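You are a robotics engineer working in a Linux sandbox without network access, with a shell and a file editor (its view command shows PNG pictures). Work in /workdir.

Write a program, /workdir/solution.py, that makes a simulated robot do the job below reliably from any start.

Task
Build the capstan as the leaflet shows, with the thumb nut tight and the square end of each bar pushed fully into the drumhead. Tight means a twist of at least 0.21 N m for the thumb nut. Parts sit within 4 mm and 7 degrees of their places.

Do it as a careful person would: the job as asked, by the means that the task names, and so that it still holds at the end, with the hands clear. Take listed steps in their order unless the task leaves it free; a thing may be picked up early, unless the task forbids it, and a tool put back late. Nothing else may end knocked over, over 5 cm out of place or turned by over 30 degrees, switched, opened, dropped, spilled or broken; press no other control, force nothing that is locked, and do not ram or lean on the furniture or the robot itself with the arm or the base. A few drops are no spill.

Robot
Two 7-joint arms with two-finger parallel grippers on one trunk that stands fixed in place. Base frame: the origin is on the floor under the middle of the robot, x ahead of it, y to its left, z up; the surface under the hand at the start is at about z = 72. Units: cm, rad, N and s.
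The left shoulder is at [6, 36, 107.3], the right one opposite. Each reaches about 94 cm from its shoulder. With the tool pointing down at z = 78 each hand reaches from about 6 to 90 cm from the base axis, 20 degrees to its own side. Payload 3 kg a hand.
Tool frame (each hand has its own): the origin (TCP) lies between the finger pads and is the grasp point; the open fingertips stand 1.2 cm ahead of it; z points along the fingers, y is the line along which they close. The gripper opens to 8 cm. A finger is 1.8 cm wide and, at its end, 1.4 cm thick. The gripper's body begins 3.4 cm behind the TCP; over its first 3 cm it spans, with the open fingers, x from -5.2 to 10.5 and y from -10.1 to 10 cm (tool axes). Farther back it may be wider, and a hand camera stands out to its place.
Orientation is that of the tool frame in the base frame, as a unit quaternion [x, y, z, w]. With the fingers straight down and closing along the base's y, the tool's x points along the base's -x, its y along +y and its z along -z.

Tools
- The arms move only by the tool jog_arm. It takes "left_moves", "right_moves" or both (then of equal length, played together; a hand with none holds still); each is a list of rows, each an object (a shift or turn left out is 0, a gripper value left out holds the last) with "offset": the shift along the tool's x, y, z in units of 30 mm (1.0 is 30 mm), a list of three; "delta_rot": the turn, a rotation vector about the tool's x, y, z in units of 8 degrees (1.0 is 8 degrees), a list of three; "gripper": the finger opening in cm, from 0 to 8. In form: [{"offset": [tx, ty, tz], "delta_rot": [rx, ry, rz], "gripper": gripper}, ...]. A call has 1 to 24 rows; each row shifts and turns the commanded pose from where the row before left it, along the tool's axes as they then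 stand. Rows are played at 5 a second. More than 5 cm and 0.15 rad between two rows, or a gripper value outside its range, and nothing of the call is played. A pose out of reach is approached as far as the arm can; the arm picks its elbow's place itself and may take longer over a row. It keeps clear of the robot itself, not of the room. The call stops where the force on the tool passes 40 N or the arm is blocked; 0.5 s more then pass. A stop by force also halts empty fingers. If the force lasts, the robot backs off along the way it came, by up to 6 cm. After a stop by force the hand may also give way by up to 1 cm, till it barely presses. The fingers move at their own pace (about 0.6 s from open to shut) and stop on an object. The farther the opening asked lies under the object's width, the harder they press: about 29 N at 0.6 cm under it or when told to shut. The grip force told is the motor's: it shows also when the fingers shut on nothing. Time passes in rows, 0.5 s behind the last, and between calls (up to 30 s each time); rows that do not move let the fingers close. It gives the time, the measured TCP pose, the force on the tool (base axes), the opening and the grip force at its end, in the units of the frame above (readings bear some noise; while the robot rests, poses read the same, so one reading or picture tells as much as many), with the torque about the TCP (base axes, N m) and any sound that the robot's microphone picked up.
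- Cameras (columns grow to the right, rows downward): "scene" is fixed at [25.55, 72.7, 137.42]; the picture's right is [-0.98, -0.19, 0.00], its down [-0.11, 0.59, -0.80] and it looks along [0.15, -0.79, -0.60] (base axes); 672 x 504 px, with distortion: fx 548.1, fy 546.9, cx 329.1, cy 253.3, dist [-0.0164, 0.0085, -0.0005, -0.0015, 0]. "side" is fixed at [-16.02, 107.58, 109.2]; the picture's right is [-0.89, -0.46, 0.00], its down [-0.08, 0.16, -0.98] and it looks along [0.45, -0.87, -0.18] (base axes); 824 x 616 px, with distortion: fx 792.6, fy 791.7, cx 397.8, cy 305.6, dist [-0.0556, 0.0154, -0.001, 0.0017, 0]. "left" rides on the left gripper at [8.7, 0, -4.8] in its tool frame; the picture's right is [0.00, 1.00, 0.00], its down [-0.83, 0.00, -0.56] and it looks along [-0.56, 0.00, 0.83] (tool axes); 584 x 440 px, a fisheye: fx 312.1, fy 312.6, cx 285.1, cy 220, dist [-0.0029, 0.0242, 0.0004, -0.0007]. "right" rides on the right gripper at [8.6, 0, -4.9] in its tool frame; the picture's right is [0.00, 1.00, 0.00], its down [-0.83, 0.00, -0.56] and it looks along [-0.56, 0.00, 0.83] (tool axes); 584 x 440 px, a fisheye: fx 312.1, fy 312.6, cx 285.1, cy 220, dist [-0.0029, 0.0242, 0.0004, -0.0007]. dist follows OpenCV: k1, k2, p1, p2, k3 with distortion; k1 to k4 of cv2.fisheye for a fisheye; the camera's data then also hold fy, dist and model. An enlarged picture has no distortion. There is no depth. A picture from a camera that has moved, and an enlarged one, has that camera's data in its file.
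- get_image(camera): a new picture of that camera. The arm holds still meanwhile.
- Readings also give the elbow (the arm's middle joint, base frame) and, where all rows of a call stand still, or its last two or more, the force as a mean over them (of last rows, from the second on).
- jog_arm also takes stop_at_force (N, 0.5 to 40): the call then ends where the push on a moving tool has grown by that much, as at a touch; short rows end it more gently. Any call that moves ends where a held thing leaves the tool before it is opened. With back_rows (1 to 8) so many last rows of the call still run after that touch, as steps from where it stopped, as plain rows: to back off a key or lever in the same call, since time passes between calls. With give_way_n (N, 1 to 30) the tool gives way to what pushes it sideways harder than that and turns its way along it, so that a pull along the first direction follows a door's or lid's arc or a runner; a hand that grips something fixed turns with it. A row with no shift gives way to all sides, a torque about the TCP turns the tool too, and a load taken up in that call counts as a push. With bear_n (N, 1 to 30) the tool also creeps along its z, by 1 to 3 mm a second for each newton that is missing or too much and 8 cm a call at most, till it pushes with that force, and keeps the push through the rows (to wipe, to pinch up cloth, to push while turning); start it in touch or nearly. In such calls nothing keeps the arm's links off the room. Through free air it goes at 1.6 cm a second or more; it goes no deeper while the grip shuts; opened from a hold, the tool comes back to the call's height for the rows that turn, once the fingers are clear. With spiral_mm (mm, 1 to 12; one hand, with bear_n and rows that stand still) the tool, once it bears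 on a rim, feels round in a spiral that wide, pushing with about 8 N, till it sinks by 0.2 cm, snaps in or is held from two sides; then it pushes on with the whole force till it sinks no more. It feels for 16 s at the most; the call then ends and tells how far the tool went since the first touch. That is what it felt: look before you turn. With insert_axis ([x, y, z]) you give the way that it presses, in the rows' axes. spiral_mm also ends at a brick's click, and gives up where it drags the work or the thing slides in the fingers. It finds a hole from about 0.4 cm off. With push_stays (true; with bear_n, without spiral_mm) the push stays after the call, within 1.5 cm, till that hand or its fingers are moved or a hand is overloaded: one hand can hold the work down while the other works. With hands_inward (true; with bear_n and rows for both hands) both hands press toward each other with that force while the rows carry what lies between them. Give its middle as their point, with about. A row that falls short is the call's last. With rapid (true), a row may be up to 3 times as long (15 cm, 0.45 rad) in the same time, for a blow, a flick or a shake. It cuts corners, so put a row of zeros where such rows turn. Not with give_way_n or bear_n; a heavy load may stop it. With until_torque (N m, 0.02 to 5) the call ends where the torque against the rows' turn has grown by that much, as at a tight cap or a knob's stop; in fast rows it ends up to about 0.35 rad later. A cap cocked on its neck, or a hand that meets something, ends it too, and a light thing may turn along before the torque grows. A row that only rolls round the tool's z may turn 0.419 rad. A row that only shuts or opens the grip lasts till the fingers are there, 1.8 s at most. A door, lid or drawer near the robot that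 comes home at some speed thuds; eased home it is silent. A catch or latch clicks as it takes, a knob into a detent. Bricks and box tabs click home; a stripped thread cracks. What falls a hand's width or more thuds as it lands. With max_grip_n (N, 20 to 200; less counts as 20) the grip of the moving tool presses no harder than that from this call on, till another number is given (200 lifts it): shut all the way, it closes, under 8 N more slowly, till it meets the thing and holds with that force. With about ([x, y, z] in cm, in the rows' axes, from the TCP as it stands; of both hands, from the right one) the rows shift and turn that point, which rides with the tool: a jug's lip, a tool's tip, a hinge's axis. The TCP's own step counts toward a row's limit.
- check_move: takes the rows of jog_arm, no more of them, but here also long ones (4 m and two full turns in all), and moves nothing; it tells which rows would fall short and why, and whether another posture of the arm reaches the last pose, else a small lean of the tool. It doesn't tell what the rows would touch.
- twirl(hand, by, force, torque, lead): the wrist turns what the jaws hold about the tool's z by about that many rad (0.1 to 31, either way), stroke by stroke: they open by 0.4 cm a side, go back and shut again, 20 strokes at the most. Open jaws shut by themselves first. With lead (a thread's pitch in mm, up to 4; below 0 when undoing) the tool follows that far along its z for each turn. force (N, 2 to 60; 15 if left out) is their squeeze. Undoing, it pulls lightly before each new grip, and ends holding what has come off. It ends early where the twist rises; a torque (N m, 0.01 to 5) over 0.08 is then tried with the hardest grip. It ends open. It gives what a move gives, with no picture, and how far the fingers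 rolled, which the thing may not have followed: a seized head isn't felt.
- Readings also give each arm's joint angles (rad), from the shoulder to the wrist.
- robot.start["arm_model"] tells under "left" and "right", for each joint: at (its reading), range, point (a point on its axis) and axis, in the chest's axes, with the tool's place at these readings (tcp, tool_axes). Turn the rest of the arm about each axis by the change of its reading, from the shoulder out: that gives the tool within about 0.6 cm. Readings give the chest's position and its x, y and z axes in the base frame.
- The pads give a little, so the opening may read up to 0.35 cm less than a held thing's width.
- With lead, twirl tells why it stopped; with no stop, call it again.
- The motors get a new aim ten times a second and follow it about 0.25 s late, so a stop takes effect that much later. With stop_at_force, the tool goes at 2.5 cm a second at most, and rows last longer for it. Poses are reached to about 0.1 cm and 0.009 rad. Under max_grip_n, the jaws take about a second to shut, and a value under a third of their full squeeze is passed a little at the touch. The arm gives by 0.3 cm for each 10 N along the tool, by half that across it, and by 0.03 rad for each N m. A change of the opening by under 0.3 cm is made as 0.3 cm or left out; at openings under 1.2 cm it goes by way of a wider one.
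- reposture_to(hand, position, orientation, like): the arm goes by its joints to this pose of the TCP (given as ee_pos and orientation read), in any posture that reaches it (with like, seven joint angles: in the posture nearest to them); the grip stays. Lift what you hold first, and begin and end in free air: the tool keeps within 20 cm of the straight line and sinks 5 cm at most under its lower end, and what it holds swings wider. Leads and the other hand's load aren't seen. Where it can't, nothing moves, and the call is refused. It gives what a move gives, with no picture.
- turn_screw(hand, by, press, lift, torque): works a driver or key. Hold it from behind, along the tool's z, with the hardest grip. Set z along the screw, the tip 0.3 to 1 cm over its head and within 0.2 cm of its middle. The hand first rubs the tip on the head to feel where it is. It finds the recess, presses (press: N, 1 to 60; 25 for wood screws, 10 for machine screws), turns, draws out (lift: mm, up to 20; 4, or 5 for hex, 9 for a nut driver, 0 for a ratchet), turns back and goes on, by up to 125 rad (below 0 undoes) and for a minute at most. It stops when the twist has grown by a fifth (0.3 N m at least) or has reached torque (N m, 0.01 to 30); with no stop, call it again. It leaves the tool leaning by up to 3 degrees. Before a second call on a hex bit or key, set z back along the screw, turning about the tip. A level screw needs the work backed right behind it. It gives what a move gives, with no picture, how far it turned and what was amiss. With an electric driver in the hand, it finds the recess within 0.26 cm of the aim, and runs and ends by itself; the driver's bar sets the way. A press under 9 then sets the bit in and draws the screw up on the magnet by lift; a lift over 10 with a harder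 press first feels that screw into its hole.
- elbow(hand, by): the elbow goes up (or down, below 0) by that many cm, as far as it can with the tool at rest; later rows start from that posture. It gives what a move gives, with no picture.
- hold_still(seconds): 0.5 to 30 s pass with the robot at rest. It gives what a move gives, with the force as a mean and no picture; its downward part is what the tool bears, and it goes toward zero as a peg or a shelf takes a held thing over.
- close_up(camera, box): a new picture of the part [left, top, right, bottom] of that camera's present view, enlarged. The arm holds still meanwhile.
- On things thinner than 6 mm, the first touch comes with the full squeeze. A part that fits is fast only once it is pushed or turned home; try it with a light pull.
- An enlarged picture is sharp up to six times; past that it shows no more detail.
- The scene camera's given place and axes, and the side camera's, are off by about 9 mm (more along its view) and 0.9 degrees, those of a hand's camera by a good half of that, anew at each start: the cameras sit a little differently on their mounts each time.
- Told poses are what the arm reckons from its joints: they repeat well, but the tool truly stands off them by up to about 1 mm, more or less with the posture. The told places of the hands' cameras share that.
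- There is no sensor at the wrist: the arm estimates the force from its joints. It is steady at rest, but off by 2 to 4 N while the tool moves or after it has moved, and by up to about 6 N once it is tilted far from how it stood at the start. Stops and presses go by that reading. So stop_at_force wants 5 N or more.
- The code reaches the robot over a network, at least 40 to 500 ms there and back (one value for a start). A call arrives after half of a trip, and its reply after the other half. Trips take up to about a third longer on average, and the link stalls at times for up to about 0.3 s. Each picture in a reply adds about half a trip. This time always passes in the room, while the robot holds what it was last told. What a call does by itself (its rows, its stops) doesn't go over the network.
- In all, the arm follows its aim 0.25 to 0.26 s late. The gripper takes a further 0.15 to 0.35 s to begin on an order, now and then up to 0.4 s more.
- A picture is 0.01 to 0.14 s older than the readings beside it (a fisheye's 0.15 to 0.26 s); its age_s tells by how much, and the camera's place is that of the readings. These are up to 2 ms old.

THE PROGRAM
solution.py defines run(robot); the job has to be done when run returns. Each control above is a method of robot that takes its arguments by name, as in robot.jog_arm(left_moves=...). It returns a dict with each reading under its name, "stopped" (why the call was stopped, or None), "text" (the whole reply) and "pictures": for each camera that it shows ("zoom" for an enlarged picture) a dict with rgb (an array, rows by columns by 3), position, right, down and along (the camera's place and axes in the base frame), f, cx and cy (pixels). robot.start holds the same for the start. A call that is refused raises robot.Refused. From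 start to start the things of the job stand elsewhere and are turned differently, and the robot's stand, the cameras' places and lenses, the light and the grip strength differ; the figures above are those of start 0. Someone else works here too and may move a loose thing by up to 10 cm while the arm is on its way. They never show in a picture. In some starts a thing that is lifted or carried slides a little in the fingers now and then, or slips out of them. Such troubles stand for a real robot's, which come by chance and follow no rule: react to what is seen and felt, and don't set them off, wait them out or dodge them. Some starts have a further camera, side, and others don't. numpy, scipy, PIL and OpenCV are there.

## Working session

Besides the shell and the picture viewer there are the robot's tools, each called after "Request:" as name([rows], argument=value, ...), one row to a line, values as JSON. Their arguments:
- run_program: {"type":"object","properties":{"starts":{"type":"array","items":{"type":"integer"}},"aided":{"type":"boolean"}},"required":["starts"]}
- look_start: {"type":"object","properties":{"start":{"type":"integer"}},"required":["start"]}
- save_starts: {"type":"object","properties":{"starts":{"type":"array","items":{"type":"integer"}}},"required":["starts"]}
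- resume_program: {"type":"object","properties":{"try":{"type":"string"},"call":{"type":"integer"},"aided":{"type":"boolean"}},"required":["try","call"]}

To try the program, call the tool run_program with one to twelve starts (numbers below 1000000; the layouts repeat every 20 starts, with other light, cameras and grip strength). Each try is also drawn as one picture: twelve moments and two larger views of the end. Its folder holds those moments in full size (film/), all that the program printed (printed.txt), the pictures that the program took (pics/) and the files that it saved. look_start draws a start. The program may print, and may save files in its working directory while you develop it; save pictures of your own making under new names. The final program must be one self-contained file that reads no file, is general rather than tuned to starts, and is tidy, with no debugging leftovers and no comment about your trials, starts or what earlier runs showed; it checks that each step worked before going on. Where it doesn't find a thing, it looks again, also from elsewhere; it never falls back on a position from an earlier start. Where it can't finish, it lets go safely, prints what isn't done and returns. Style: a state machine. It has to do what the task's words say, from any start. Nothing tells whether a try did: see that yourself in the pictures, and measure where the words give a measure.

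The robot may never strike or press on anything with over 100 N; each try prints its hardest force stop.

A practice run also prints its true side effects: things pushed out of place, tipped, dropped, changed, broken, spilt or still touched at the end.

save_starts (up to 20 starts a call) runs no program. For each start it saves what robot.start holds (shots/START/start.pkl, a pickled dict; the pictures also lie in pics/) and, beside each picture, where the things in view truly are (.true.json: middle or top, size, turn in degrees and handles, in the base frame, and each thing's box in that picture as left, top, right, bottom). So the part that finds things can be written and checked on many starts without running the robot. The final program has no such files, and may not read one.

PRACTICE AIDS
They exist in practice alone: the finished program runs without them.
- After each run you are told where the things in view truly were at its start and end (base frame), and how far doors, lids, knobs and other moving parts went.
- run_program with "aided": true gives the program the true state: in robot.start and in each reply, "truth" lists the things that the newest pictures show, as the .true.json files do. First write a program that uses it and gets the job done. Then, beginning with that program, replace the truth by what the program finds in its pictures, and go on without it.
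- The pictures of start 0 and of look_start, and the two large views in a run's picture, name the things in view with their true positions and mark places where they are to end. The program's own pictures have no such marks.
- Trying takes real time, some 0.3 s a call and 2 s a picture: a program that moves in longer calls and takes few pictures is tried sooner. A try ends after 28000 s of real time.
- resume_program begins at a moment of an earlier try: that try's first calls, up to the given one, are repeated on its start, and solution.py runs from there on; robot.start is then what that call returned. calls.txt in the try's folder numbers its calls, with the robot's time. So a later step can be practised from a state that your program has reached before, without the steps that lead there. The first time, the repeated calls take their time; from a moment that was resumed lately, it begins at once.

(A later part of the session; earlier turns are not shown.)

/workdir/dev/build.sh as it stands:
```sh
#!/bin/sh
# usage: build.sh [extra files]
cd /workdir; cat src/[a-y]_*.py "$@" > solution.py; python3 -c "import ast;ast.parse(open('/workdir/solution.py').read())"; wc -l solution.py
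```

```bash
cd /workdir && grep "until_torque\|STATE\|!!\|fit#\|TEXT" runs/040_start52/log.txt | cut -c1-180
```

```text
STATE tighten_nut t 431.2 call 252 real 382 cpu 1 thumb nut right 
    t435.9 #253 r jog_a 20 {'until_torque': 0.4} p[59.08 -0.06 85.81] a[-75.2  -0.1   0.3] F[ 0.  3. -2.] M[-0.11  0.17  0.02] w2.69 g31 j[53 34 -21 106 17 43 98] 
    t450.2 #257 r jog_a 20 {'until_torque': 0.4} p[59.01  0.14 85.97] a[-75.2   0.3  -0. ] F[-1.  2. -1.] M[ 0.03 -0.12 -0.16] w2.67 g32 j[53 34 -20 106 16 43 100] 
    t464.5 #261 r jog_a 20 {'until_torque': 0.4} p[59.06 -0.02 85.84] a[-75.2   0.2  -0. ] F[ 0.  0. -1.] M[-0.13  0.23 -0.27] w2.67 g32 j[53 34 -21 106 17 43 99] 
    t477.9 #265 r jog_a 20 {'until_torque': 0.4} p[59.07 -0.04 85.85] a[-75.6   0.3   0. ] F[-2. -3.  0.] M[ 0.    0.06 -0.06] w2.67 g31 j[54 34 -21 106 17 43 99] 
    t490.2 #269 r jog_a 20 {'until_torque': 0.4} p[59.07 -0.03 85.85] a[-75.    0.    0.2] F[-0. -0. -0.] M[ 0.    0.25 -0.14] w2.67 g32 j[52 34 -19 106 16 43 99] 
    t502.3 #273 r jog_a 20 {'until_torque': 0.4} p[59.07 -0.02 85.85] a[-75.   -0.1   0.1] F[-1. -0. -1.] M[ 0.1  -0.09 -0.14] w2.67 g32 j[53 34 -20 106 16 43 99] 
    t514.7 #277 r jog_a 20 {'until_torque': 0.4} p[59.05  0.02 85.64] a[-75.    0.2  -0. ] F[-0.  0. -1.] M[-0.03  0.04 -0.17] w2.67 g32 j[53 34 -20 106 17 42 99] 
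    t528.0 #281 r jog_a 20 {'until_torque': 0.4} p[59.05  0.02 85.63] a[-75.    0.3   0.1] F[-1.  1. -1.] M[-0.21  0.11 -0.16] w2.67 g32 j[54 34 -21 107 17 42 98] 
    t540.7 #285 r jog_a 20 {'until_torque': 0.4} p[59.07 -0.04 85.62] a[-75.    0.3   0.2] F[ 1. -3. -0.] M[-0.06  0.11 -0.27] w2.67 g32 j[52 34 -19 107 16 42 99] 
    t553.7 #289 r jog_a 20 {'until_torque': 0.4} p[59.08 -0.01 85.63] a[-74.9   0.1   0.2] F[ 0.  0. -1.] M[-0.13  0.07 -0.14] w2.67 g32 j[53 34 -20 106 17 42 98] 
    t567.1 #293 r jog_a 20 {'until_torque': 0.4} p[59.08 -0.04 85.45] a[-75.3   0.2  -0. ] F[ 0. -2. -1.] M[-0.08  0.11 -0.14] w2.67 g32 j[54 34 -21 106 17 42 99] 
    t579.6 #297 r jog_a 20 {'until_torque': 0.4} p[59.05  0.03 85.48] a[-74.7   0.    0.3] F[ 0. -0. -0.] M[-0.02  0.09 -0.3 ] w2.67 g32 j[52 34 -19 106 16 42 98] 
    t593.7 #301 r jog_a 20 {'until_torque': 0.4} p[59.08 -0.   85.45] a[-75.    0.1   0.2] F[-0. -0. -0.] M[ 0.04 -0.01 -0.13] w2.67 g32 j[53 34 -20 106 17 42 98] 
    t606.7 #305 r jog_a 20 {'until_torque': 0.4} p[59.05  0.02 85.29] a[-74.8  -0.1   0.2] F[ 0.  1. -1.] M[-0.29  0.11 -0.26] w2.67 g32 j[52 34 -19 106 16 42 99] 
    t617.8 #309 r jog_a 20 {'until_torque': 0.4} p[59.06  0.02 85.3 ] a[-27.2   0.2   0.3] F[-0.  0. -0.] M[-0.03 -0.02 -0.2 ] w2.69 g32 j[45 33 -11 106 10 42 55] stopped in row 15
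    t625.6 #313 r jog_a 20 {'until_torque': 0.24} p[59.05 -0.   85.16] a[92.3 -0.2  0. ] F[-0.  1. -0.] M[-0.17  0.11 -0.12] w2.67 g32 j[23 33 11 106 -10 41 -52] stopped in row 2 (
    t631.2 #317 r jog_a 20 {'until_torque': 0.24} p[59.06  0.07 85.22] a[92.3 -0.2  0. ] F[0. 1. 0.] M[-0.17  0.15 -0.14] w2.67 g32 j[23 33 12 106 -10 41 -52] stopped in row 2 (rig
    t637.0 #321 r jog_a 20 {'until_torque': 0.24} p[59.06  0.09 85.22] a[91.6 -0.2  0. ] F[-0.  1. -1.] M[-0.07  0.02 -0.11] w2.67 g32 j[23 33 11 106 -10 41 -51] stopped in row 3 (
    t642.1 #325 r jog_a 20 {'until_torque': 0.24} p[59.06  0.1  85.22] a[90.9 -0.2  0. ] F[ 0.  0. -1.] M[-0.08 -0.04 -0.01] w2.67 g32 j[24 33 11 106 -9 41 -51] stopped in row 3 (r
    t651.1 #329 r jog_a 20 {'until_torque': 0.4} p[59.08  0.04 85.22] a[61.3  0.1  0.1] F[-0. -1. -0.] M[-0.15  0.05  0.2 ] w2.67 g32 j[28 33 6 106 -5 41 -24] 
STATE check t 659.2 call 334 real 790 cpu 1 thumb nut right 
  fit#0 BARREL [1] share 0.50 at [59.09  0.04 72.9 ] d [-0.03 -0.05  0.01] [-0.  -0.   0.2]
  refit#1 NUT [1] share 0.43 at [59.07  0.06 83.8 ] d [ 0.03  0.02 -0.01] [-0.1  0.1 -0.1]
STATE finish t 660.7 call 336 real 792 cpu 2 thumb nut right 
```

Request:
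resume_program(try="032_start43", call=113)

```text
start 43: the program ran to its end; ended at 545 s after 200 calls; force stops 0; side effects: none; picture: runs/041_start43/film.png
truly, at the start (base frame, cm): capstan whelp middle [60.5, 23.5, 75.8], turned -90.0 degrees; capstan whelp middle [60.5, 29.0, 75.8], turned -90.0 degrees; capstan whelp middle [54.5, 23.5, 75.8], turned -90.0 degrees; capstan whelp middle [54.5, 29.0, 75.8], turned -90.0 degrees; capstan whelp middle [48.5, 23.5, 75.8], turned -90.0 degrees; capstan whelp middle [48.5, 29.0, 75.8], turned -90.0 degrees; drumhead middle [35.8, 27.2, 74.5], turned 41.0 degrees; capstan bar middle [61.5, -19.0, 74.1], turned -90.0 degrees; capstan bar middle [57.3, -19.0, 74.1], turned -90.0 degrees; capstan bar middle [53.1, -19.0, 74.1], turned -90.0 degrees; capstan bar middle [48.9, -19.0, 74.1], turned -90.0 degrees; capstan bar middle [44.7, -19.0, 74.1], turned -90.0 degrees; capstan bar middle [40.5, -19.0, 74.1], turned -90.0 degrees; thumb nut middle [42.7, 17.5, 73.8], turned 128.0 degrees; capstan barrel middle [54.0, 5.0, 78.7], turned -90.0 degrees; capstan leaflet middle [79.3, 4.8, 85.3], turned -91.0 degrees
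truly, at the end (base frame, cm): capstan whelp middle [60.5, 23.5, 75.8], turned -90.0 degrees; capstan whelp middle [60.5, 29.0, 75.8], turned -90.0 degrees; capstan whelp middle [51.5, 6.5, 77.4], turned 150.0 degrees; capstan whelp middle [54.5, 29.0, 75.8], turned -90.0 degrees; capstan whelp middle [54.0, 2.1, 77.4], turned -90.0 degrees; capstan whelp middle [48.5, 29.0, 75.8], turned -90.0 degrees; drumhead middle [35.8, 27.2, 74.5], turned 41.0 degrees; capstan bar middle [61.5, -19.0, 74.1], turned -90.0 degrees; capstan bar middle [57.3, -19.0, 74.1], turned -90.0 degrees; capstan bar middle [53.1, -19.0, 74.1], turned -90.0 degrees; capstan bar middle [48.9, -19.0, 74.1], turned -90.0 degrees; capstan bar middle [44.7, -19.0, 74.1], turned -90.0 degrees; capstan bar middle [40.5, -19.0, 74.1], turned -90.0 degrees; thumb nut middle [42.7, 17.5, 73.8], turned 128.0 degrees
t307 SET_DOWN: the part has slipped out of the left hand
t423 CARRY: the part has slipped out of the left hand
```

```bash
cd /workdir && grep "STATE\|!!\|located\|nudge\|   move\|   way\|RESUME" runs/041_start43/log.txt | cut -c1-200
```

```text
RESUME 032_start43 113 2
STATE choose t 179.7 call 113 real 142 cpu 1 whelp 3 left 
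STATE measure t 179.7 call 113 real 142 cpu 1 whelp 4 left [46.3   4.73 73.3 ]
   located WHELP [46.32  4.29 73.83] yaw -171 up [-0.72  0.69 -0.08]
STATE plan t 189.2 call 120 real 163 cpu 11 whelp 4 left 
   way None
   move None
   nudge ('left', np.float64(5.68), array([-0.04, -9.  ,  0.  ]), array([0., 0., 0.]))
STATE nudge t 189.2 call 120 real 167 cpu 16 whelp 4 left 
STATE measure t 224.4 call 129 real 197 cpu 16 whelp 4 left [46.21 -3.71 73.79]
   located WHELP [46.48 -3.39 73.31] yaw 180 up [-0.01  1.   -0.  ]
STATE plan t 239.6 call 141 real 209 cpu 18 whelp 4 left 
   way None
   move ('right', np.float64(0.71), 2.15, array([1.07, 0.95, 0.7 ]), array([0., 0., 0.]), array([39.99, -4.43, 73.3 ]), array([0., 1., 0.]))
STATE grasp t 248.4 call 143 real 217 cpu 21 whelp 4 right 
STATE set_down t 261.4 call 151 real 227 cpu 22 whelp 4 right 
STATE measure t 272.8 call 158 real 237 cpu 22 whelp 4 right [38.9  -1.5  73.31]
   located WHELP [38.86 -1.47 73.31] yaw -180 up [-0.01  1.    0.  ]
STATE plan t 283.0 call 166 real 245 cpu 24 whelp 4 right 
   way None
   move ('left', np.float64(1.11), 1.67, array([0.84, 1.08, 5.3 ]), array([0., 0., 0.]), array([39.46,  8.54, 72.9 ]), array([0., 0., 1.]))
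STATE grasp t 291.9 call 168 real 253 cpu 28 whelp 4 left 
STATE set_down t 305.2 call 176 real 262 cpu 28 whelp 4 left 
!! SET_DOWN: the part has slipped out of the left hand
STATE recover t 306.6 call 177 real 263 cpu 28 whelp 4 left 
STATE survey t 306.6 call 177 real 263 cpu 28 whelp 4 left 
STATE inspect t 313.7 call 182 real 272 cpu 31 whelp 4 left 
STATE choose t 325.8 call 187 real 281 cpu 32 whelp 4 left 
STATE measure t 329.1 call 188 real 283 cpu 32 whelp 4 right [39.16 -1.34 73.3 ]
   located WHELP [39.14 -1.4  73.32] yaw 180 up [-0.01  1.    0.  ]
STATE plan t 338.1 call 195 real 291 cpu 34 whelp 4 right 
   way None
   move ('right', np.float64(1.43), 1.67, array([0.84, 1.08, 5.3 ]), array([0., 0., 0.]), array([38.92,  8.39, 72.9 ]), array([0., 0., 1.]))
STATE grasp t 338.1 call 195 real 295 cpu 38 whelp 4 right 
STATE set_down t 359.5 call 206 real 309 cpu 38 whelp 4 right 
STATE measure t 386.2 call 221 real 335 cpu 39 whelp 4 right [38.94  9.44 75.8 ]
   located WHELP [39.01  9.46 75.8 ] yaw 90 up [ 0. -0.  1.]
STATE plan t 399.3 call 230 real 346 cpu 41 whelp 4 right 
   way (np.float64(0.97), 'left', array([1.17, 0.  , 5.8 ]), array([180.,   0.,  -6.]), array([0., 0., 0.]))
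STATE grasp t 403.5 call 231 real 348 cpu 41 whelp 4 left 
STATE carry t 415.2 call 239 real 358 cpu 41 whelp 4 left 
!! CARRY: the part has slipped out of the left hand
STATE recover t 422.9 call 243 real 368 cpu 41 whelp 4 left 
STATE survey t 422.9 call 243 real 368 cpu 41 whelp 4 left 
STATE inspect t 429.2 call 248 real 376 cpu 44 whelp 4 left 
STATE choose t 440.8 call 253 real 385 cpu 46 whelp 4 left 
STATE measure t 444.1 call 254 real 386 cpu 46 whelp 4 right [52.92 -6.57 73.3 ]
   located WHELP [52.76 -6.6  73.31] yaw -44 up [ 0.01  1.   -0.  ]
STATE plan t 453.3 call 261 real 395 cpu 48 whelp 4 right 
   way None
   move ('right', np.float64(0.93), 1.67, array([0.84, 1.08, 5.3 ]), array([0., 0., 0.]), array([38.38, -7.46, 72.9 ]), array([0., 0., 1.]))
STATE grasp t 453.3 call 261 real 398 cpu 51 whelp 4 right 
STATE set_down t 472.6 call 269 real 411 cpu 52 whelp 4 right 
STATE measure t 491.4 call 281 real 431 cpu 52 whelp 4 right [38.91 -6.64 75.8 ]
   located WHELP [38.99 -6.64 75.8 ] yaw 60 up [ 0. -0.  1.]
STATE plan t 504.2 call 290 real 441 cpu 54 whelp 4 right 
   way (np.float64(0.6), 'right', array([1.17, 0.  , 5.8 ]), array([180.,   0.,  -6.]), array([0., 0., 0.]))
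STATE grasp t 504.2 call 290 real 441 cpu 54 whelp 4 right 
STATE carry t 522.7 call 298 real 455 cpu 54 whelp 4 right 
STATE seat_whelp t 528.0 call 302 real 466 cpu 55 whelp 4 right 
STATE check t 538.9 call 309 real 483 cpu 56 whelp 4 right 
STATE finish t 540.4 call 311 real 485 cpu 56 whelp 4 right 
```

```bash
cd /workdir && dev/build.sh dev/hooks.py && rm -rf dev/src_042 && cp -r src dev/src_042
```

```text
2236 solution.py
```

Request:
run_program(starts=[59,60,61,62,63,64,65,66,67,68,69,73])

```text
start 59: the program ran to its end; ended at 1028 s after 538 calls; force stops 0; side effects: none; picture: runs/042_start59/film.png
truly, at the start (base frame, cm): capstan whelp middle [75.5, 18.5, 75.8], turned -90.0 degrees; capstan whelp middle [75.5, 24.0, 75.8], turned -90.0 degrees; capstan whelp middle [69.5, 18.5, 75.8], turned -90.0 degrees; capstan whelp middle [69.5, 24.0, 75.8], turned -90.0 degrees; capstan whelp middle [63.5, 18.5, 75.8], turned -90.0 degrees; capstan whelp middle [63.5, 24.0, 75.8], turned -90.0 degrees; drumhead middle [48.5, -0.6, 74.4], turned -150.0 degrees; capstan bar middle [76.5, -24.0, 74.1], turned -90.0 degrees; capstan bar middle [72.3, -24.0, 74.1], turned -90.0 degrees; capstan bar middle [68.1, -24.0, 74.1], turned -90.0 degrees; capstan bar middle [63.9, -24.0, 74.1], turned -90.0 degrees; capstan bar middle [59.7, -24.0, 74.1], turned -90.0 degrees; capstan bar middle [55.5, -24.0, 74.1], turned -90.0 degrees; thumb nut middle [47.9, 21.9, 72.9], turned 153.0 degrees; capstan barrel middle [69.0, 0.0, 78.7], turned -90.0 degrees; capstan board middle [66.0, 0.0, 72.9], turned -90.0 degrees
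truly, at the end (base frame, cm): capstan whelp middle [66.4, 1.4, 77.4], turned 150.0 degrees; capstan whelp middle [71.5, 1.5, 77.4], turned 30.0 degrees; capstan whelp middle [71.4, -1.4, 77.4], turned -30.0 degrees; capstan whelp middle [66.4, -1.5, 77.4], turned -150.0 degrees; capstan whelp middle [68.9, -2.9, 77.4], turned -90.0 degrees; capstan whelp middle [69.0, 2.9, 77.4], turned 90.0 degrees; drumhead middle [68.9, 0.0, 82.1], turned -150.0 degrees; capstan bar middle [62.7, 3.6, 81.6], turned 150.0 degrees; capstan bar middle [75.2, -3.6, 81.6], turned -30.0 degrees; capstan bar middle [68.9, 7.2, 81.6], turned 90.0 degrees; capstan bar middle [69.0, -7.2, 81.6], turned -90.0 degrees; capstan bar middle [62.7, -3.6, 81.6], turned -150.0 degrees; capstan bar middle [75.2, 3.6, 81.6], turned 30.0 degrees; thumb nut middle [68.9, 0.0, 84.7], turned 111.0 degrees

start 60: the program ran to its end; ended at 1399 s after 713 calls; force stops 0; side effects: none; picture: runs/042_start60/film.png
truly, at the start (base frame, cm): capstan whelp middle [55.5, 18.5, 75.8], turned -90.0 degrees; capstan whelp middle [55.5, 24.0, 75.8], turned -90.0 degrees; capstan whelp middle [49.5, 18.5, 75.8], turned -90.0 degrees; capstan whelp middle [49.5, 24.0, 75.8], turned -90.0 degrees; capstan whelp middle [43.5, 18.5, 75.8], turned -90.0 degrees; capstan whelp middle [43.5, 24.0, 75.8], turned -90.0 degrees; drumhead middle [31.8, 3.1, 74.5], turned 87.0 degrees; capstan bar middle [56.5, -24.0, 74.1], turned -90.0 degrees; capstan bar middle [52.3, -24.0, 74.1], turned -90.0 degrees; capstan bar middle [48.1, -24.0, 74.1], turned -90.0 degrees; capstan bar middle [43.9, -24.0, 74.1], turned -90.0 degrees; capstan bar middle [39.7, -24.0, 74.1], turned -90.0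 degrees; capstan bar middle [35.5, -24.0, 74.1], turned -90.0 degrees; thumb nut middle [39.1, 31.1, 73.8], turned -21.0 degrees; capstan barrel middle [49.0, 0.0, 78.7], turned -90.0 degrees; capstan board middle [46.0, 0.0, 72.9], turned -90.0 degrees
truly, at the end (base frame, cm): capstan whelp middle [48.7, 2.3, 77.4], turned 91.0 degrees; capstan whelp middle [51.3, -2.0, 77.4], turned -29.0 degrees; capstan whelp middle [51.3, 0.9, 77.4], turned 31.0 degrees; capstan whelp middle [48.9, -3.5, 77.4], turned -89.0 degrees; capstan whelp middle [46.2, 0.8, 77.4], turned 151.0 degrees; capstan whelp middle [46.3, -2.1, 77.4], turned -149.0 degrees; drumhead middle [48.8, -0.6, 82.1], turned 91.0 degrees; capstan bar middle [48.6, 6.6, 81.6], turned 92.0 degrees; capstan bar middle [42.5, 2.9, 81.6], turned 151.0 degrees; capstan bar middle [55.1, -4.0, 81.6], turned -28.0 degrees; capstan bar middle [42.6, -4.3, 81.6], turned -149.0 degrees; capstan bar middle [55.0, 3.2, 81.6], turned 31.0 degrees; capstan bar middle [48.9, -7.8, 81.6], turned -89.0 degrees; thumb nut middle [48.8, -0.6, 84.7], turned -75.0 degrees
t937 PUSH_BAR: the bar does not go in
t990 PUSH_BAR: the bar does not go in
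t1065 PUSH_BAR: the bar does not go in
t1121 GRASP: the bar is no longer where it was

start 61: the program ran to its end; ended at 1084 s after 542 calls; force stops 0; side effects: none; picture: runs/042_start61/film.png
truly, at the start (base frame, cm): capstan whelp middle [65.5, 23.5, 75.8], turned -90.0 degrees; capstan whelp middle [65.5, 29.0, 75.8], turned -90.0 degrees; capstan whelp middle [59.5, 23.5, 75.8], turned -90.0 degrees; capstan whelp middle [59.5, 29.0, 75.8], turned -90.0 degrees; capstan whelp middle [53.5, 23.5, 75.8], turned -90.0 degrees; capstan whelp middle [53.5, 29.0, 75.8], turned -90.0 degrees; drumhead middle [43.9, 13.9, 74.5], turned 53.0 degrees; capstan bar middle [66.5, -19.0, 74.1], turned -90.0 degrees; capstan bar middle [62.3, -19.0, 74.1], turned -90.0 degrees; capstan bar middle [58.1, -19.0, 74.1], turned -90.0 degrees; capstan bar middle [53.9, -19.0, 74.1], turned -90.0 degrees; capstan bar middle [49.7, -19.0, 74.1], turned -90.0 degrees; capstan bar middle [45.5, -19.0, 74.1], turned -90.0 degrees; thumb nut middle [53.3, 15.0, 73.8], turned -27.0 degrees; capstan barrel middle [59.0, 5.0, 78.7], turned -90.0 degrees; capstan board middle [56.0, 5.0, 72.9], turned -90.0 degrees
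truly, at the end (base frame, cm): capstan whelp middle [56.4, 3.4, 77.4], turned -150.0 degrees; capstan whelp middle [61.5, 6.4, 77.4], turned 29.0 degrees; capstan whelp middle [58.9, 2.0, 77.4], turned -90.0 degrees; capstan whelp middle [61.4, 3.5, 77.4], turned -30.0 degrees; capstan whelp middle [56.5, 6.4, 77.4], turned 150.0 degrees; capstan whelp middle [58.9, 7.8, 77.4], turned 90.0 degrees; drumhead middle [59.0, 4.9, 82.1], turned 90.0 degrees; capstan bar middle [52.7, 8.5, 81.6], turned 150.0 degrees; capstan bar middle [52.7, 1.3, 81.6], turned -150.0 degrees; capstan bar middle [65.2, 1.3, 81.6], turned -29.0 degrees; capstan bar middle [58.9, 12.1, 81.6], turned 90.0 degrees; capstan bar middle [65.2, 8.5, 81.6], turned 30.0 degrees; capstan bar middle [58.9, -2.3, 81.6], turned -90.0 degrees; thumb nut middle [58.9, 4.9, 84.7], turned -13.0 degrees
t373 GRASP: the drumhead is no longer where it was

start 62: the program ran to its end; ended at 1731 s after 831 calls; force stops 0; side effects: none; picture: runs/042_start62/film.png
truly, at the start (base frame, cm): capstan whelp middle [70.5, 18.5, 75.8], turned -90.0 degrees; capstan whelp middle [70.5, 24.0, 75.8], turned -90.0 degrees; capstan whelp middle [64.5, 18.5, 75.8], turned -90.0 degrees; capstan whelp middle [64.5, 24.0, 75.8], turned -90.0 degrees; capstan whelp middle [58.5, 18.5, 75.8], turned -90.0 degrees; capstan whelp middle [58.5, 24.0, 75.8], turned -90.0 degrees; drumhead middle [51.0, 22.5, 74.5], turned -90.0 degrees; capstan bar middle [71.5, -24.0, 74.1], turned -90.0 degrees; capstan bar middle [67.3, -24.0, 74.1], turned -90.0 degrees; capstan bar middle [63.1, -24.0, 74.1], turned -90.0 degrees; capstan bar middle [58.9, -24.0, 74.1], turned -90.0 degrees; capstan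 bar middle [54.7, -24.0, 74.1], turned -90.0 degrees; capstan bar middle [50.5, -24.0, 74.1], turned -90.0 degrees; thumb nut middle [62.5, 37.7, 72.9], turned 112.0 degrees; capstan barrel middle [64.0, 0.0, 78.7], turned -90.0 degrees; capstan board middle [61.0, 0.0, 72.9], turned -90.0 degrees
truly, at the end (base frame, cm): capstan whelp middle [66.6, 1.5, 77.4], turned 30.0 degrees; capstan whelp middle [64.0, -2.9, 77.4], turned -90.0 degrees; capstan whelp middle [64.0, 2.9, 77.4], turned 90.0 degrees; capstan whelp middle [66.5, -1.4, 77.4], turned -30.0 degrees; capstan whelp middle [61.5, -1.4, 77.4], turned -150.0 degrees; capstan whelp middle [61.5, 1.5, 77.4], turned 150.0 degrees; drumhead middle [64.0, 0.0, 82.1], turned -90.0 degrees; capstan bar middle [71.5, -24.0, 74.1], turned -90.0 degrees; capstan bar middle [67.3, -24.0, 74.1], turned -90.0 degrees; capstan bar middle [63.1, -24.0, 74.1], turned -90.0 degrees; capstan bar middle [58.9, -24.0, 74.1], turned -90.0 degrees; capstan bar middle [54.7, -24.0, 74.1], turned -90.0 degrees; capstan bar middle [50.5, -24.0, 74.1], turned -90.0 degrees; thumb nut middle [47.3, 13.9, 73.8], turned 120.0 degrees
t369 CARRY: the part has slipped out of the left hand
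t438 SET_DOWN: the part has slipped out of the left hand
t805 START_NUT: the thumb nut does not go onto the stud
t876 SET_DOWN: the part has slipped out of the right hand
t931 START_NUT: the thumb nut does not go onto the stud
t952 START_NUT: the thumb nut does not go onto the stud
t1413 PLAN: the thumb nut cannot be taken as it lies
t1464 PLAN: the thumb nut cannot be taken as it lies
t1518 PLAN: the thumb nut cannot be taken as it lies
t1589 PLAN: the thumb nut cannot be taken as it lies
t1640 PLAN: the thumb nut cannot be taken as it lies
t1702 PLAN: the thumb nut cannot be taken as it lies
t1731 Not done: thumb nut, bar 1, bar 2, bar 3, bar 4, bar 5, bar 6

start 63: the program ran to its end; ended at 1058 s after 508 calls; force stops 0; side effects: none; picture: runs/042_start63/film.png
truly, at the start (base frame, cm): capstan whelp middle [60.5, 23.5, 75.8], turned -90.0 degrees; capstan whelp middle [60.5, 29.0, 75.8], turned -90.0 degrees; capstan whelp middle [54.5, 23.5, 75.8], turned -90.0 degrees; capstan whelp middle [54.5, 29.0, 75.8], turned -90.0 degrees; capstan whelp middle [48.5, 23.5, 75.8], turned -90.0 degrees; capstan whelp middle [48.5, 29.0, 75.8], turned -90.0 degrees; drumhead middle [35.8, 27.2, 74.5], turned 41.0 degrees; capstan bar middle [61.5, -19.0, 74.1], turned -90.0 degrees; capstan bar middle [57.3, -19.0, 74.1], turned -90.0 degrees; capstan bar middle [53.1, -19.0, 74.1], turned -90.0 degrees; capstan bar middle [48.9, -19.0, 74.1], turned -90.0 degrees; capstan bar middle [44.7, -19.0, 74.1], turned -90.0 degrees; capstan bar middle [40.5, -19.0, 74.1], turned -90.0 degrees; thumb nut middle [42.7, 17.5, 73.8], turned 128.0 degrees; capstan leaflet middle [79.3, 4.8, 85.3], turned -91.0 degrees; capstan barrel middle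 [54.0, 5.0, 78.7], turned -90.0 degrees
truly, at the end (base frame, cm): capstan whelp middle [51.6, 6.3, 77.4], turned 150.0 degrees; capstan whelp middle [56.6, 3.5, 77.4], turned -30.0 degrees; capstan whelp middle [51.6, 3.4, 77.4], turned -150.0 degrees; capstan whelp middle [54.1, 7.8, 77.4], turned 90.0 degrees; capstan whelp middle [56.6, 6.3, 77.4], turned 30.0 degrees; capstan whelp middle [54.1, 2.0, 77.4], turned -90.0 degrees; drumhead middle [54.1, 4.9, 82.1], turned 30.0 degrees; capstan bar middle [47.8, 8.4, 81.6], turned 150.0 degrees; capstan bar middle [54.1, -2.3, 81.6], turned -90.0 degrees; capstan bar middle [60.4, 1.3, 81.6], turned -29.0 degrees; capstan bar middle [47.9, 1.2, 81.6], turned -150.0 degrees; capstan bar middle [54.1, 12.1, 81.6], turned 90.0 degrees; capstan bar middle [60.4, 8.6, 81.6], turned 30.0 degrees; thumb nut middle [54.1, 4.9, 84.7], turned 109.0 degrees

start 64: the program ran to its end; ended at 1044 s after 547 calls; force stops 0; side effects: none; picture: runs/042_start64/film.png
truly, at the start (base frame, cm): capstan whelp middle [55.5, 18.5, 75.8], turned -90.0 degrees; capstan whelp middle [55.5, 24.0, 75.8], turned -90.0 degrees; capstan whelp middle [49.5, 18.5, 75.8], turned -90.0 degrees; capstan whelp middle [49.5, 24.0, 75.8], turned -90.0 degrees; capstan whelp middle [43.5, 18.5, 75.8], turned -90.0 degrees; capstan whelp middle [43.5, 24.0, 75.8], turned -90.0 degrees; drumhead middle [28.9, 3.1, 74.5], turned -72.0 degrees; capstan bar middle [56.5, -24.0, 74.1], turned -90.0 degrees; capstan bar middle [52.3, -24.0, 74.1], turned -90.0 degrees; capstan bar middle [48.1, -24.0, 74.1], turned -90.0 degrees; capstan bar middle [43.9, -24.0, 74.1], turned -90.0 degrees; capstan bar middle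 [39.7, -24.0, 74.1], turned -90.0 degrees; capstan bar middle [35.5, -24.0, 74.1], turned -90.0 degrees; thumb nut middle [42.4, 10.5, 73.8], turned 167.0 degrees; capstan barrel middle [49.0, 0.0, 78.7], turned -90.0 degrees; capstan leaflet middle [75.6, -8.2, 85.3], turned -90.0 degrees
truly, at the end (base frame, cm): capstan whelp middle [51.5, -1.5, 77.4], turned -30.0 degrees; capstan whelp middle [51.4, 1.4, 77.4], turned 31.0 degrees; capstan whelp middle [46.4, -1.6, 77.4], turned -150.0 degrees; capstan whelp middle [48.9, 2.8, 77.4], turned 90.0 degrees; capstan whelp middle [46.4, 1.3, 77.4], turned 150.0 degrees; capstan whelp middle [48.9, -3.0, 77.4], turned -90.0 degrees; drumhead middle [48.9, -0.1, 82.1], turned -90.0 degrees; capstan bar middle [55.2, 3.6, 81.6], turned 30.0 degrees; capstan bar middle [55.2, -3.7, 81.6], turned -30.0 degrees; capstan bar middle [42.7, 3.6, 81.6], turned 150.0 degrees; capstan bar middle [42.7, -3.7, 81.6], turned -150.0 degrees; capstan bar middle [48.9, -7.3, 81.6], turned -90.0 degrees; capstan bar middle [48.9, 7.2, 81.6], turned 90.0 degrees; thumb nut middle [48.9, -0.1, 84.7], turned 167.0 degrees
t962 CARRY: the part has slipped out of the right hand

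start 65: the program ran to its end; ended at 999 s after 544 calls; force stops 0; side effects: none; picture: runs/042_start65/film.png
truly, at the start (base frame, cm): capstan whelp middle [65.5, 28.5, 75.8], turned -90.0 degrees; capstan whelp middle [65.5, 34.0, 75.8], turned -90.0 degrees; capstan whelp middle [59.5, 28.5, 75.8], turned -90.0 degrees; capstan whelp middle [59.5, 34.0, 75.8], turned -90.0 degrees; capstan whelp middle [53.5, 28.5, 75.8], turned -90.0 degrees; capstan whelp middle [53.5, 34.0, 75.8], turned -90.0 degrees; drumhead middle [46.4, 11.0, 74.5], turned -86.0 degrees; capstan bar middle [66.5, -14.0, 74.1], turned -90.0 degrees; capstan bar middle [62.3, -14.0, 74.1], turned -90.0 degrees; capstan bar middle [58.1, -14.0, 74.1], turned -90.0 degrees; capstan bar middle [53.9, -14.0, 74.1], turned -90.0 degrees; capstan bar middle [49.7, -14.0, 74.1], turned -90.0 degrees; capstan bar middle [45.5, -14.0, 74.1], turned -90.0 degrees; thumb nut middle [38.3, 21.8, 73.2], turned -85.0 degrees; capstan barrel middle [59.0, 10.0, 78.7], turned -90.0 degrees; capstan board middle [56.0, 10.0, 72.9], turned -90.0 degrees
truly, at the end (base frame, cm): capstan whelp middle [56.5, 11.5, 77.4], turned 149.0 degrees; capstan whelp middle [61.6, 8.5, 77.4], turned -31.0 degrees; capstan whelp middle [56.5, 8.5, 77.4], turned -151.0 degrees; capstan whelp middle [61.6, 11.4, 77.4], turned 29.0 degrees; capstan whelp middle [59.0, 12.9, 77.4], turned 89.0 degrees; capstan whelp middle [59.0, 7.1, 77.4], turned -91.0 degrees; drumhead middle [59.0, 10.0, 82.1], turned -91.0 degrees; capstan bar middle [65.2, 6.4, 81.6], turned -31.0 degrees; capstan bar middle [52.8, 13.8, 81.6], turned 148.0 degrees; capstan bar middle [52.6, 6.6, 81.6], turned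 -152.0 degrees; capstan bar middle [59.1, 17.2, 81.6], turned 88.0 degrees; capstan bar middle [65.3, 13.6, 81.6], turned 29.0 degrees; capstan bar middle [58.9, 2.8, 81.6], turned -91.0 degrees; thumb nut middle [59.0, 10.0, 84.7], turned 18.0 degrees

start 66: the program ran to its end; ended at 923 s after 520 calls; force stops 0; side effects: none; picture: runs/042_start66/film.png
truly, at the start (base frame, cm): capstan whelp middle [70.5, 23.5, 75.8], turned -90.0 degrees; capstan whelp middle [70.5, 29.0, 75.8], turned -90.0 degrees; capstan whelp middle [64.5, 23.5, 75.8], turned -90.0 degrees; capstan whelp middle [64.5, 29.0, 75.8], turned -90.0 degrees; capstan whelp middle [58.5, 23.5, 75.8], turned -90.0 degrees; capstan whelp middle [58.5, 29.0, 75.8], turned -90.0 degrees; drumhead middle [49.7, 18.2, 74.5], turned 158.0 degrees; capstan bar middle [71.5, -19.0, 74.1], turned -90.0 degrees; capstan bar middle [67.3, -19.0, 74.1], turned -90.0 degrees; capstan bar middle [63.1, -19.0, 74.1], turned -90.0 degrees; capstan bar middle [58.9, -19.0, 74.1], turned -90.0 degrees; capstan bar middle [54.7, -19.0, 74.1], turned -90.0 degrees; capstan bar middle [50.5, -19.0, 74.1], turned -90.0 degrees; thumb nut middle [43.0, 33.5, 72.9], turned 50.0 degrees; capstan barrel middle [64.0, 5.0, 78.7], turned -90.0 degrees; capstan board middle [61.0, 5.0, 72.9], turned -90.0 degrees
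truly, at the end (base frame, cm): capstan whelp middle [63.9, 7.9, 77.4], turned 90.0 degrees; capstan whelp middle [66.3, 6.5, 77.4], turned 30.0 degrees; capstan whelp middle [61.4, 6.5, 77.4], turned 150.0 degrees; capstan whelp middle [66.3, 3.6, 77.4], turned -30.0 degrees; capstan whelp middle [61.3, 3.6, 77.4], turned -151.0 degrees; capstan whelp middle [63.8, 2.2, 77.4], turned -90.0 degrees; drumhead middle [63.8, 5.1, 82.1], turned 150.0 degrees; capstan bar middle [70.1, 1.5, 81.6], turned -29.0 degrees; capstan bar middle [63.8, -2.2, 81.6], turned -90.0 degrees; capstan bar middle [57.6, 8.7, 81.6], turned 150.0 degrees; capstan bar middle [57.6, 1.4, 81.6], turned -150.0 degrees; capstan bar middle [70.1, 8.7, 81.6], turned 30.0 degrees; capstan bar middle [63.8, 12.3, 81.6], turned 90.0 degrees; thumb nut middle [63.8, 5.1, 84.7], turned 16.0 degrees

start 67: the program ran to its end; ended at 1013 s after 564 calls; force stops 0; side effects: none; picture: runs/042_start67/film.png
truly, at the start (base frame, cm): capstan whelp middle [65.5, 23.5, 75.8], turned -90.0 degrees; capstan whelp middle [65.5, 29.0, 75.8], turned -90.0 degrees; capstan whelp middle [59.5, 23.5, 75.8], turned -90.0 degrees; capstan whelp middle [59.5, 29.0, 75.8], turned -90.0 degrees; capstan whelp middle [53.5, 23.5, 75.8], turned -90.0 degrees; capstan whelp middle [53.5, 29.0, 75.8], turned -90.0 degrees; drumhead middle [42.5, 29.4, 74.5], turned 58.0 degrees; capstan bar middle [66.5, -19.0, 74.1], turned -90.0 degrees; capstan bar middle [62.3, -19.0, 74.1], turned -90.0 degrees; capstan bar middle [58.1, -19.0, 74.1], turned -90.0 degrees; capstan bar middle [53.9, -19.0, 74.1], turned -90.0 degrees; capstan bar middle [49.7, -19.0, 74.1], turned -90.0 degrees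; capstan bar middle [45.5, -19.0, 74.1], turned -90.0 degrees; thumb nut middle [37.8, 13.7, 72.9], turned -90.0 degrees; capstan barrel middle [59.0, 5.0, 78.7], turned -90.0 degrees; capstan board middle [56.0, 5.0, 72.9], turned -90.0 degrees
truly, at the end (base frame, cm): capstan whelp middle [61.5, 6.4, 77.4], turned 29.0 degrees; capstan whelp middle [61.5, 3.5, 77.4], turned -31.0 degrees; capstan whelp middle [58.9, 2.1, 77.4], turned -91.0 degrees; capstan whelp middle [56.4, 6.5, 77.4], turned 149.0 degrees; capstan whelp middle [56.4, 3.6, 77.4], turned -151.0 degrees; capstan whelp middle [59.0, 7.9, 77.4], turned 89.0 degrees; drumhead middle [59.0, 5.0, 82.1], turned 30.0 degrees; capstan bar middle [52.7, 1.5, 81.6], turned -150.0 degrees; capstan bar middle [59.0, 12.2, 81.6], turned 90.0 degrees; capstan bar middle [65.2, 1.4, 81.6], turned -30.0 degrees; capstan bar middle [52.7, 8.7, 81.6], turned 150.0 degrees; capstan bar middle [65.3, 8.6, 81.6], turned 30.0 degrees; capstan bar middle [58.9, -2.2, 81.6], turned -91.0 degrees; thumb nut middle [58.9, 5.0, 84.7], turned -131.0 degrees
t235 CARRY: the part has slipped out of the left hand

start 68: the program ran to its end; ended at 912 s after 519 calls; force stops 0; side effects: none; picture: runs/042_start68/film.png
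truly, at the start (base frame, cm): capstan whelp middle [55.5, 23.5, 75.8], turned -90.0 degrees; capstan whelp middle [55.5, 29.0, 75.8], turned -90.0 degrees; capstan whelp middle [49.5, 23.5, 75.8], turned -90.0 degrees; capstan whelp middle [49.5, 29.0, 75.8], turned -90.0 degrees; capstan whelp middle [43.5, 23.5, 75.8], turned -90.0 degrees; capstan whelp middle [43.5, 29.0, 75.8], turned -90.0 degrees; drumhead middle [32.6, 33.3, 74.5], turned -6.0 degrees; capstan bar middle [56.5, -19.0, 74.1], turned -90.0 degrees; capstan bar middle [52.3, -19.0, 74.1], turned -90.0 degrees; capstan bar middle [48.1, -19.0, 74.1], turned -90.0 degrees; capstan bar middle [43.9, -19.0, 74.1], turned -90.0 degrees; capstan bar middle [39.7, -19.0, 74.1], turned -90.0 degrees; capstan bar middle [35.5, -19.0, 74.1], turned -90.0 degrees; thumb nut middle [43.0, 34.0, 73.8], turned -90.0 degrees; capstan barrel middle [49.0, 5.0, 78.7], turned -90.0 degrees; capstan board middle [46.0, 5.0, 72.9], turned -90.0 degrees
truly, at the end (base frame, cm): capstan whelp middle [46.5, 3.5, 77.4], turned -150.0 degrees; capstan whelp middle [51.5, 6.4, 77.4], turned 30.0 degrees; capstan whelp middle [49.0, 7.8, 77.4], turned 90.0 degrees; capstan whelp middle [51.5, 3.5, 77.4], turned -30.0 degrees; capstan whelp middle [49.0, 2.0, 77.4], turned -90.0 degrees; capstan whelp middle [46.5, 6.4, 77.4], turned 150.0 degrees; drumhead middle [49.0, 4.9, 82.1], turned -90.0 degrees; capstan bar middle [55.2, 1.3, 81.6], turned -30.0 degrees; capstan bar middle [48.9, -2.3, 81.6], turned -90.0 degrees; capstan bar middle [55.2, 8.5, 81.6], turned 30.0 degrees; capstan bar middle [42.7, 1.3, 81.6], turned -150.0 degrees; capstan bar middle [49.0, 12.1, 81.6], turned 90.0 degrees; capstan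 bar middle [42.8, 8.5, 81.6], turned 150.0 degrees; thumb nut middle [49.0, 4.9, 84.7], turned -71.0 degrees

start 69: the program ran to its end; ended at 1065 s after 531 calls; force stops 0; side effects: none; picture: runs/042_start69/film.png
truly, at the start (base frame, cm): capstan whelp middle [65.5, 8.5, 75.8], turned -90.0 degrees; capstan whelp middle [65.5, 14.0, 75.8], turned -90.0 degrees; capstan whelp middle [59.5, 8.5, 75.8], turned -90.0 degrees; capstan whelp middle [59.5, 14.0, 75.8], turned -90.0 degrees; capstan whelp middle [53.5, 8.5, 75.8], turned -90.0 degrees; capstan whelp middle [53.5, 14.0, 75.8], turned -90.0 degrees; drumhead middle [44.1, -18.8, 74.5], turned 97.0 degrees; capstan bar middle [66.5, -34.0, 74.1], turned -90.0 degrees; capstan bar middle [62.3, -34.0, 74.1], turned -90.0 degrees; capstan bar middle [58.1, -34.0, 74.1], turned -90.0 degrees; capstan bar middle [53.9, -34.0, 74.1], turned -90.0 degrees; capstan bar middle [49.7, -34.0, 74.1], turned -90.0 degrees; capstan bar middle [45.5, -34.0, 74.1], turned -90.0 degrees; thumb nut middle [38.3, -1.6, 73.2], turned 122.0 degrees; capstan barrel middle [59.0, -10.0, 78.7], turned -90.0 degrees; capstan board middle [56.0, -10.0, 72.9], turned -90.0 degrees
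truly, at the end (base frame, cm): capstan whelp middle [61.5, -8.5, 77.4], turned 30.0 degrees; capstan whelp middle [61.5, -11.5, 77.4], turned -30.0 degrees; capstan whelp middle [56.4, -11.4, 77.4], turned -150.0 degrees; capstan whelp middle [56.4, -8.5, 77.4], turned 150.0 degrees; capstan whelp middle [59.0, -12.9, 77.4], turned -91.0 degrees; capstan whelp middle [59.0, -7.1, 77.4], turned 90.0 degrees; drumhead middle [59.0, -9.9, 82.1], turned 90.0 degrees; capstan bar middle [65.2, -6.3, 81.6], turned 30.0 degrees; capstan bar middle [65.2, -13.6, 81.6], turned -30.0 degrees; capstan bar middle [59.0, -2.7, 81.6], turned 89.0 degrees; capstan bar middle [58.9, -17.2, 81.6], turned -90.0 degrees; capstan bar middle [52.7, -13.6, 81.6], turned -150.0 degrees; capstan bar middle [52.7, -6.3, 81.6], turned 150.0 degrees; thumb nut middle [59.0, -10.0, 84.7], turned 141.0 degrees

start 73: the program ran to its end; ended at 1150 s after 627 calls; force stops 0; side effects: none; picture: runs/042_start73/film.png
truly, at the start (base frame, cm): capstan whelp middle [75.5, 23.5, 75.8], turned -90.0 degrees; capstan whelp middle [75.5, 29.0, 75.8], turned -90.0 degrees; capstan whelp middle [69.5, 23.5, 75.8], turned -90.0 degrees; capstan whelp middle [69.5, 29.0, 75.8], turned -90.0 degrees; capstan whelp middle [63.5, 23.5, 75.8], turned -90.0 degrees; capstan whelp middle [63.5, 29.0, 75.8], turned -90.0 degrees; drumhead middle [53.8, 28.9, 74.5], turned 140.0 degrees; capstan bar middle [76.5, -19.0, 74.1], turned -90.0 degrees; capstan bar middle [72.3, -19.0, 74.1], turned -90.0 degrees; capstan bar middle [68.1, -19.0, 74.1], turned -90.0 degrees; capstan bar middle [63.9, -19.0, 74.1], turned -90.0 degrees; capstan bar middle [59.7, -19.0, 74.1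], turned -90.0 degrees; capstan bar middle [55.5, -19.0, 74.1], turned -90.0 degrees; thumb nut middle [61.2, 15.9, 73.8], turned 59.0 degrees; capstan barrel middle [69.0, 5.0, 78.7], turned -90.0 degrees; capstan board middle [66.0, 5.0, 72.9], turned -90.0 degrees
truly, at the end (base frame, cm): capstan whelp middle [71.5, 6.4, 77.4], turned 29.0 degrees; capstan whelp middle [69.0, 7.8, 77.4], turned 89.0 degrees; capstan whelp middle [66.4, 6.4, 77.4], turned 149.0 degrees; capstan whelp middle [66.4, 3.6, 77.4], turned -150.0 degrees; capstan whelp middle [68.9, 2.1, 77.4], turned -91.0 degrees; capstan whelp middle [71.5, 3.4, 77.4], turned -31.0 degrees; drumhead middle [69.0, 5.0, 82.1], turned 149.0 degrees; capstan bar middle [62.7, 1.4, 81.6], turned -151.0 degrees; capstan bar middle [68.9, -2.3, 81.6], turned -90.0 degrees; capstan bar middle [75.2, 1.2, 81.6], turned -31.0 degrees; capstan bar middle [62.7, 8.6, 81.6], turned 149.0 degrees; capstan bar middle [75.2, 8.5, 81.6], turned 29.0 degrees; capstan bar middle [69.1, 12.2, 81.6], turned 89.0 degrees; thumb nut middle [68.9, 5.0, 84.7], turned 49.0 degrees
t1068 CARRY: the part has slipped out of the left hand
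```

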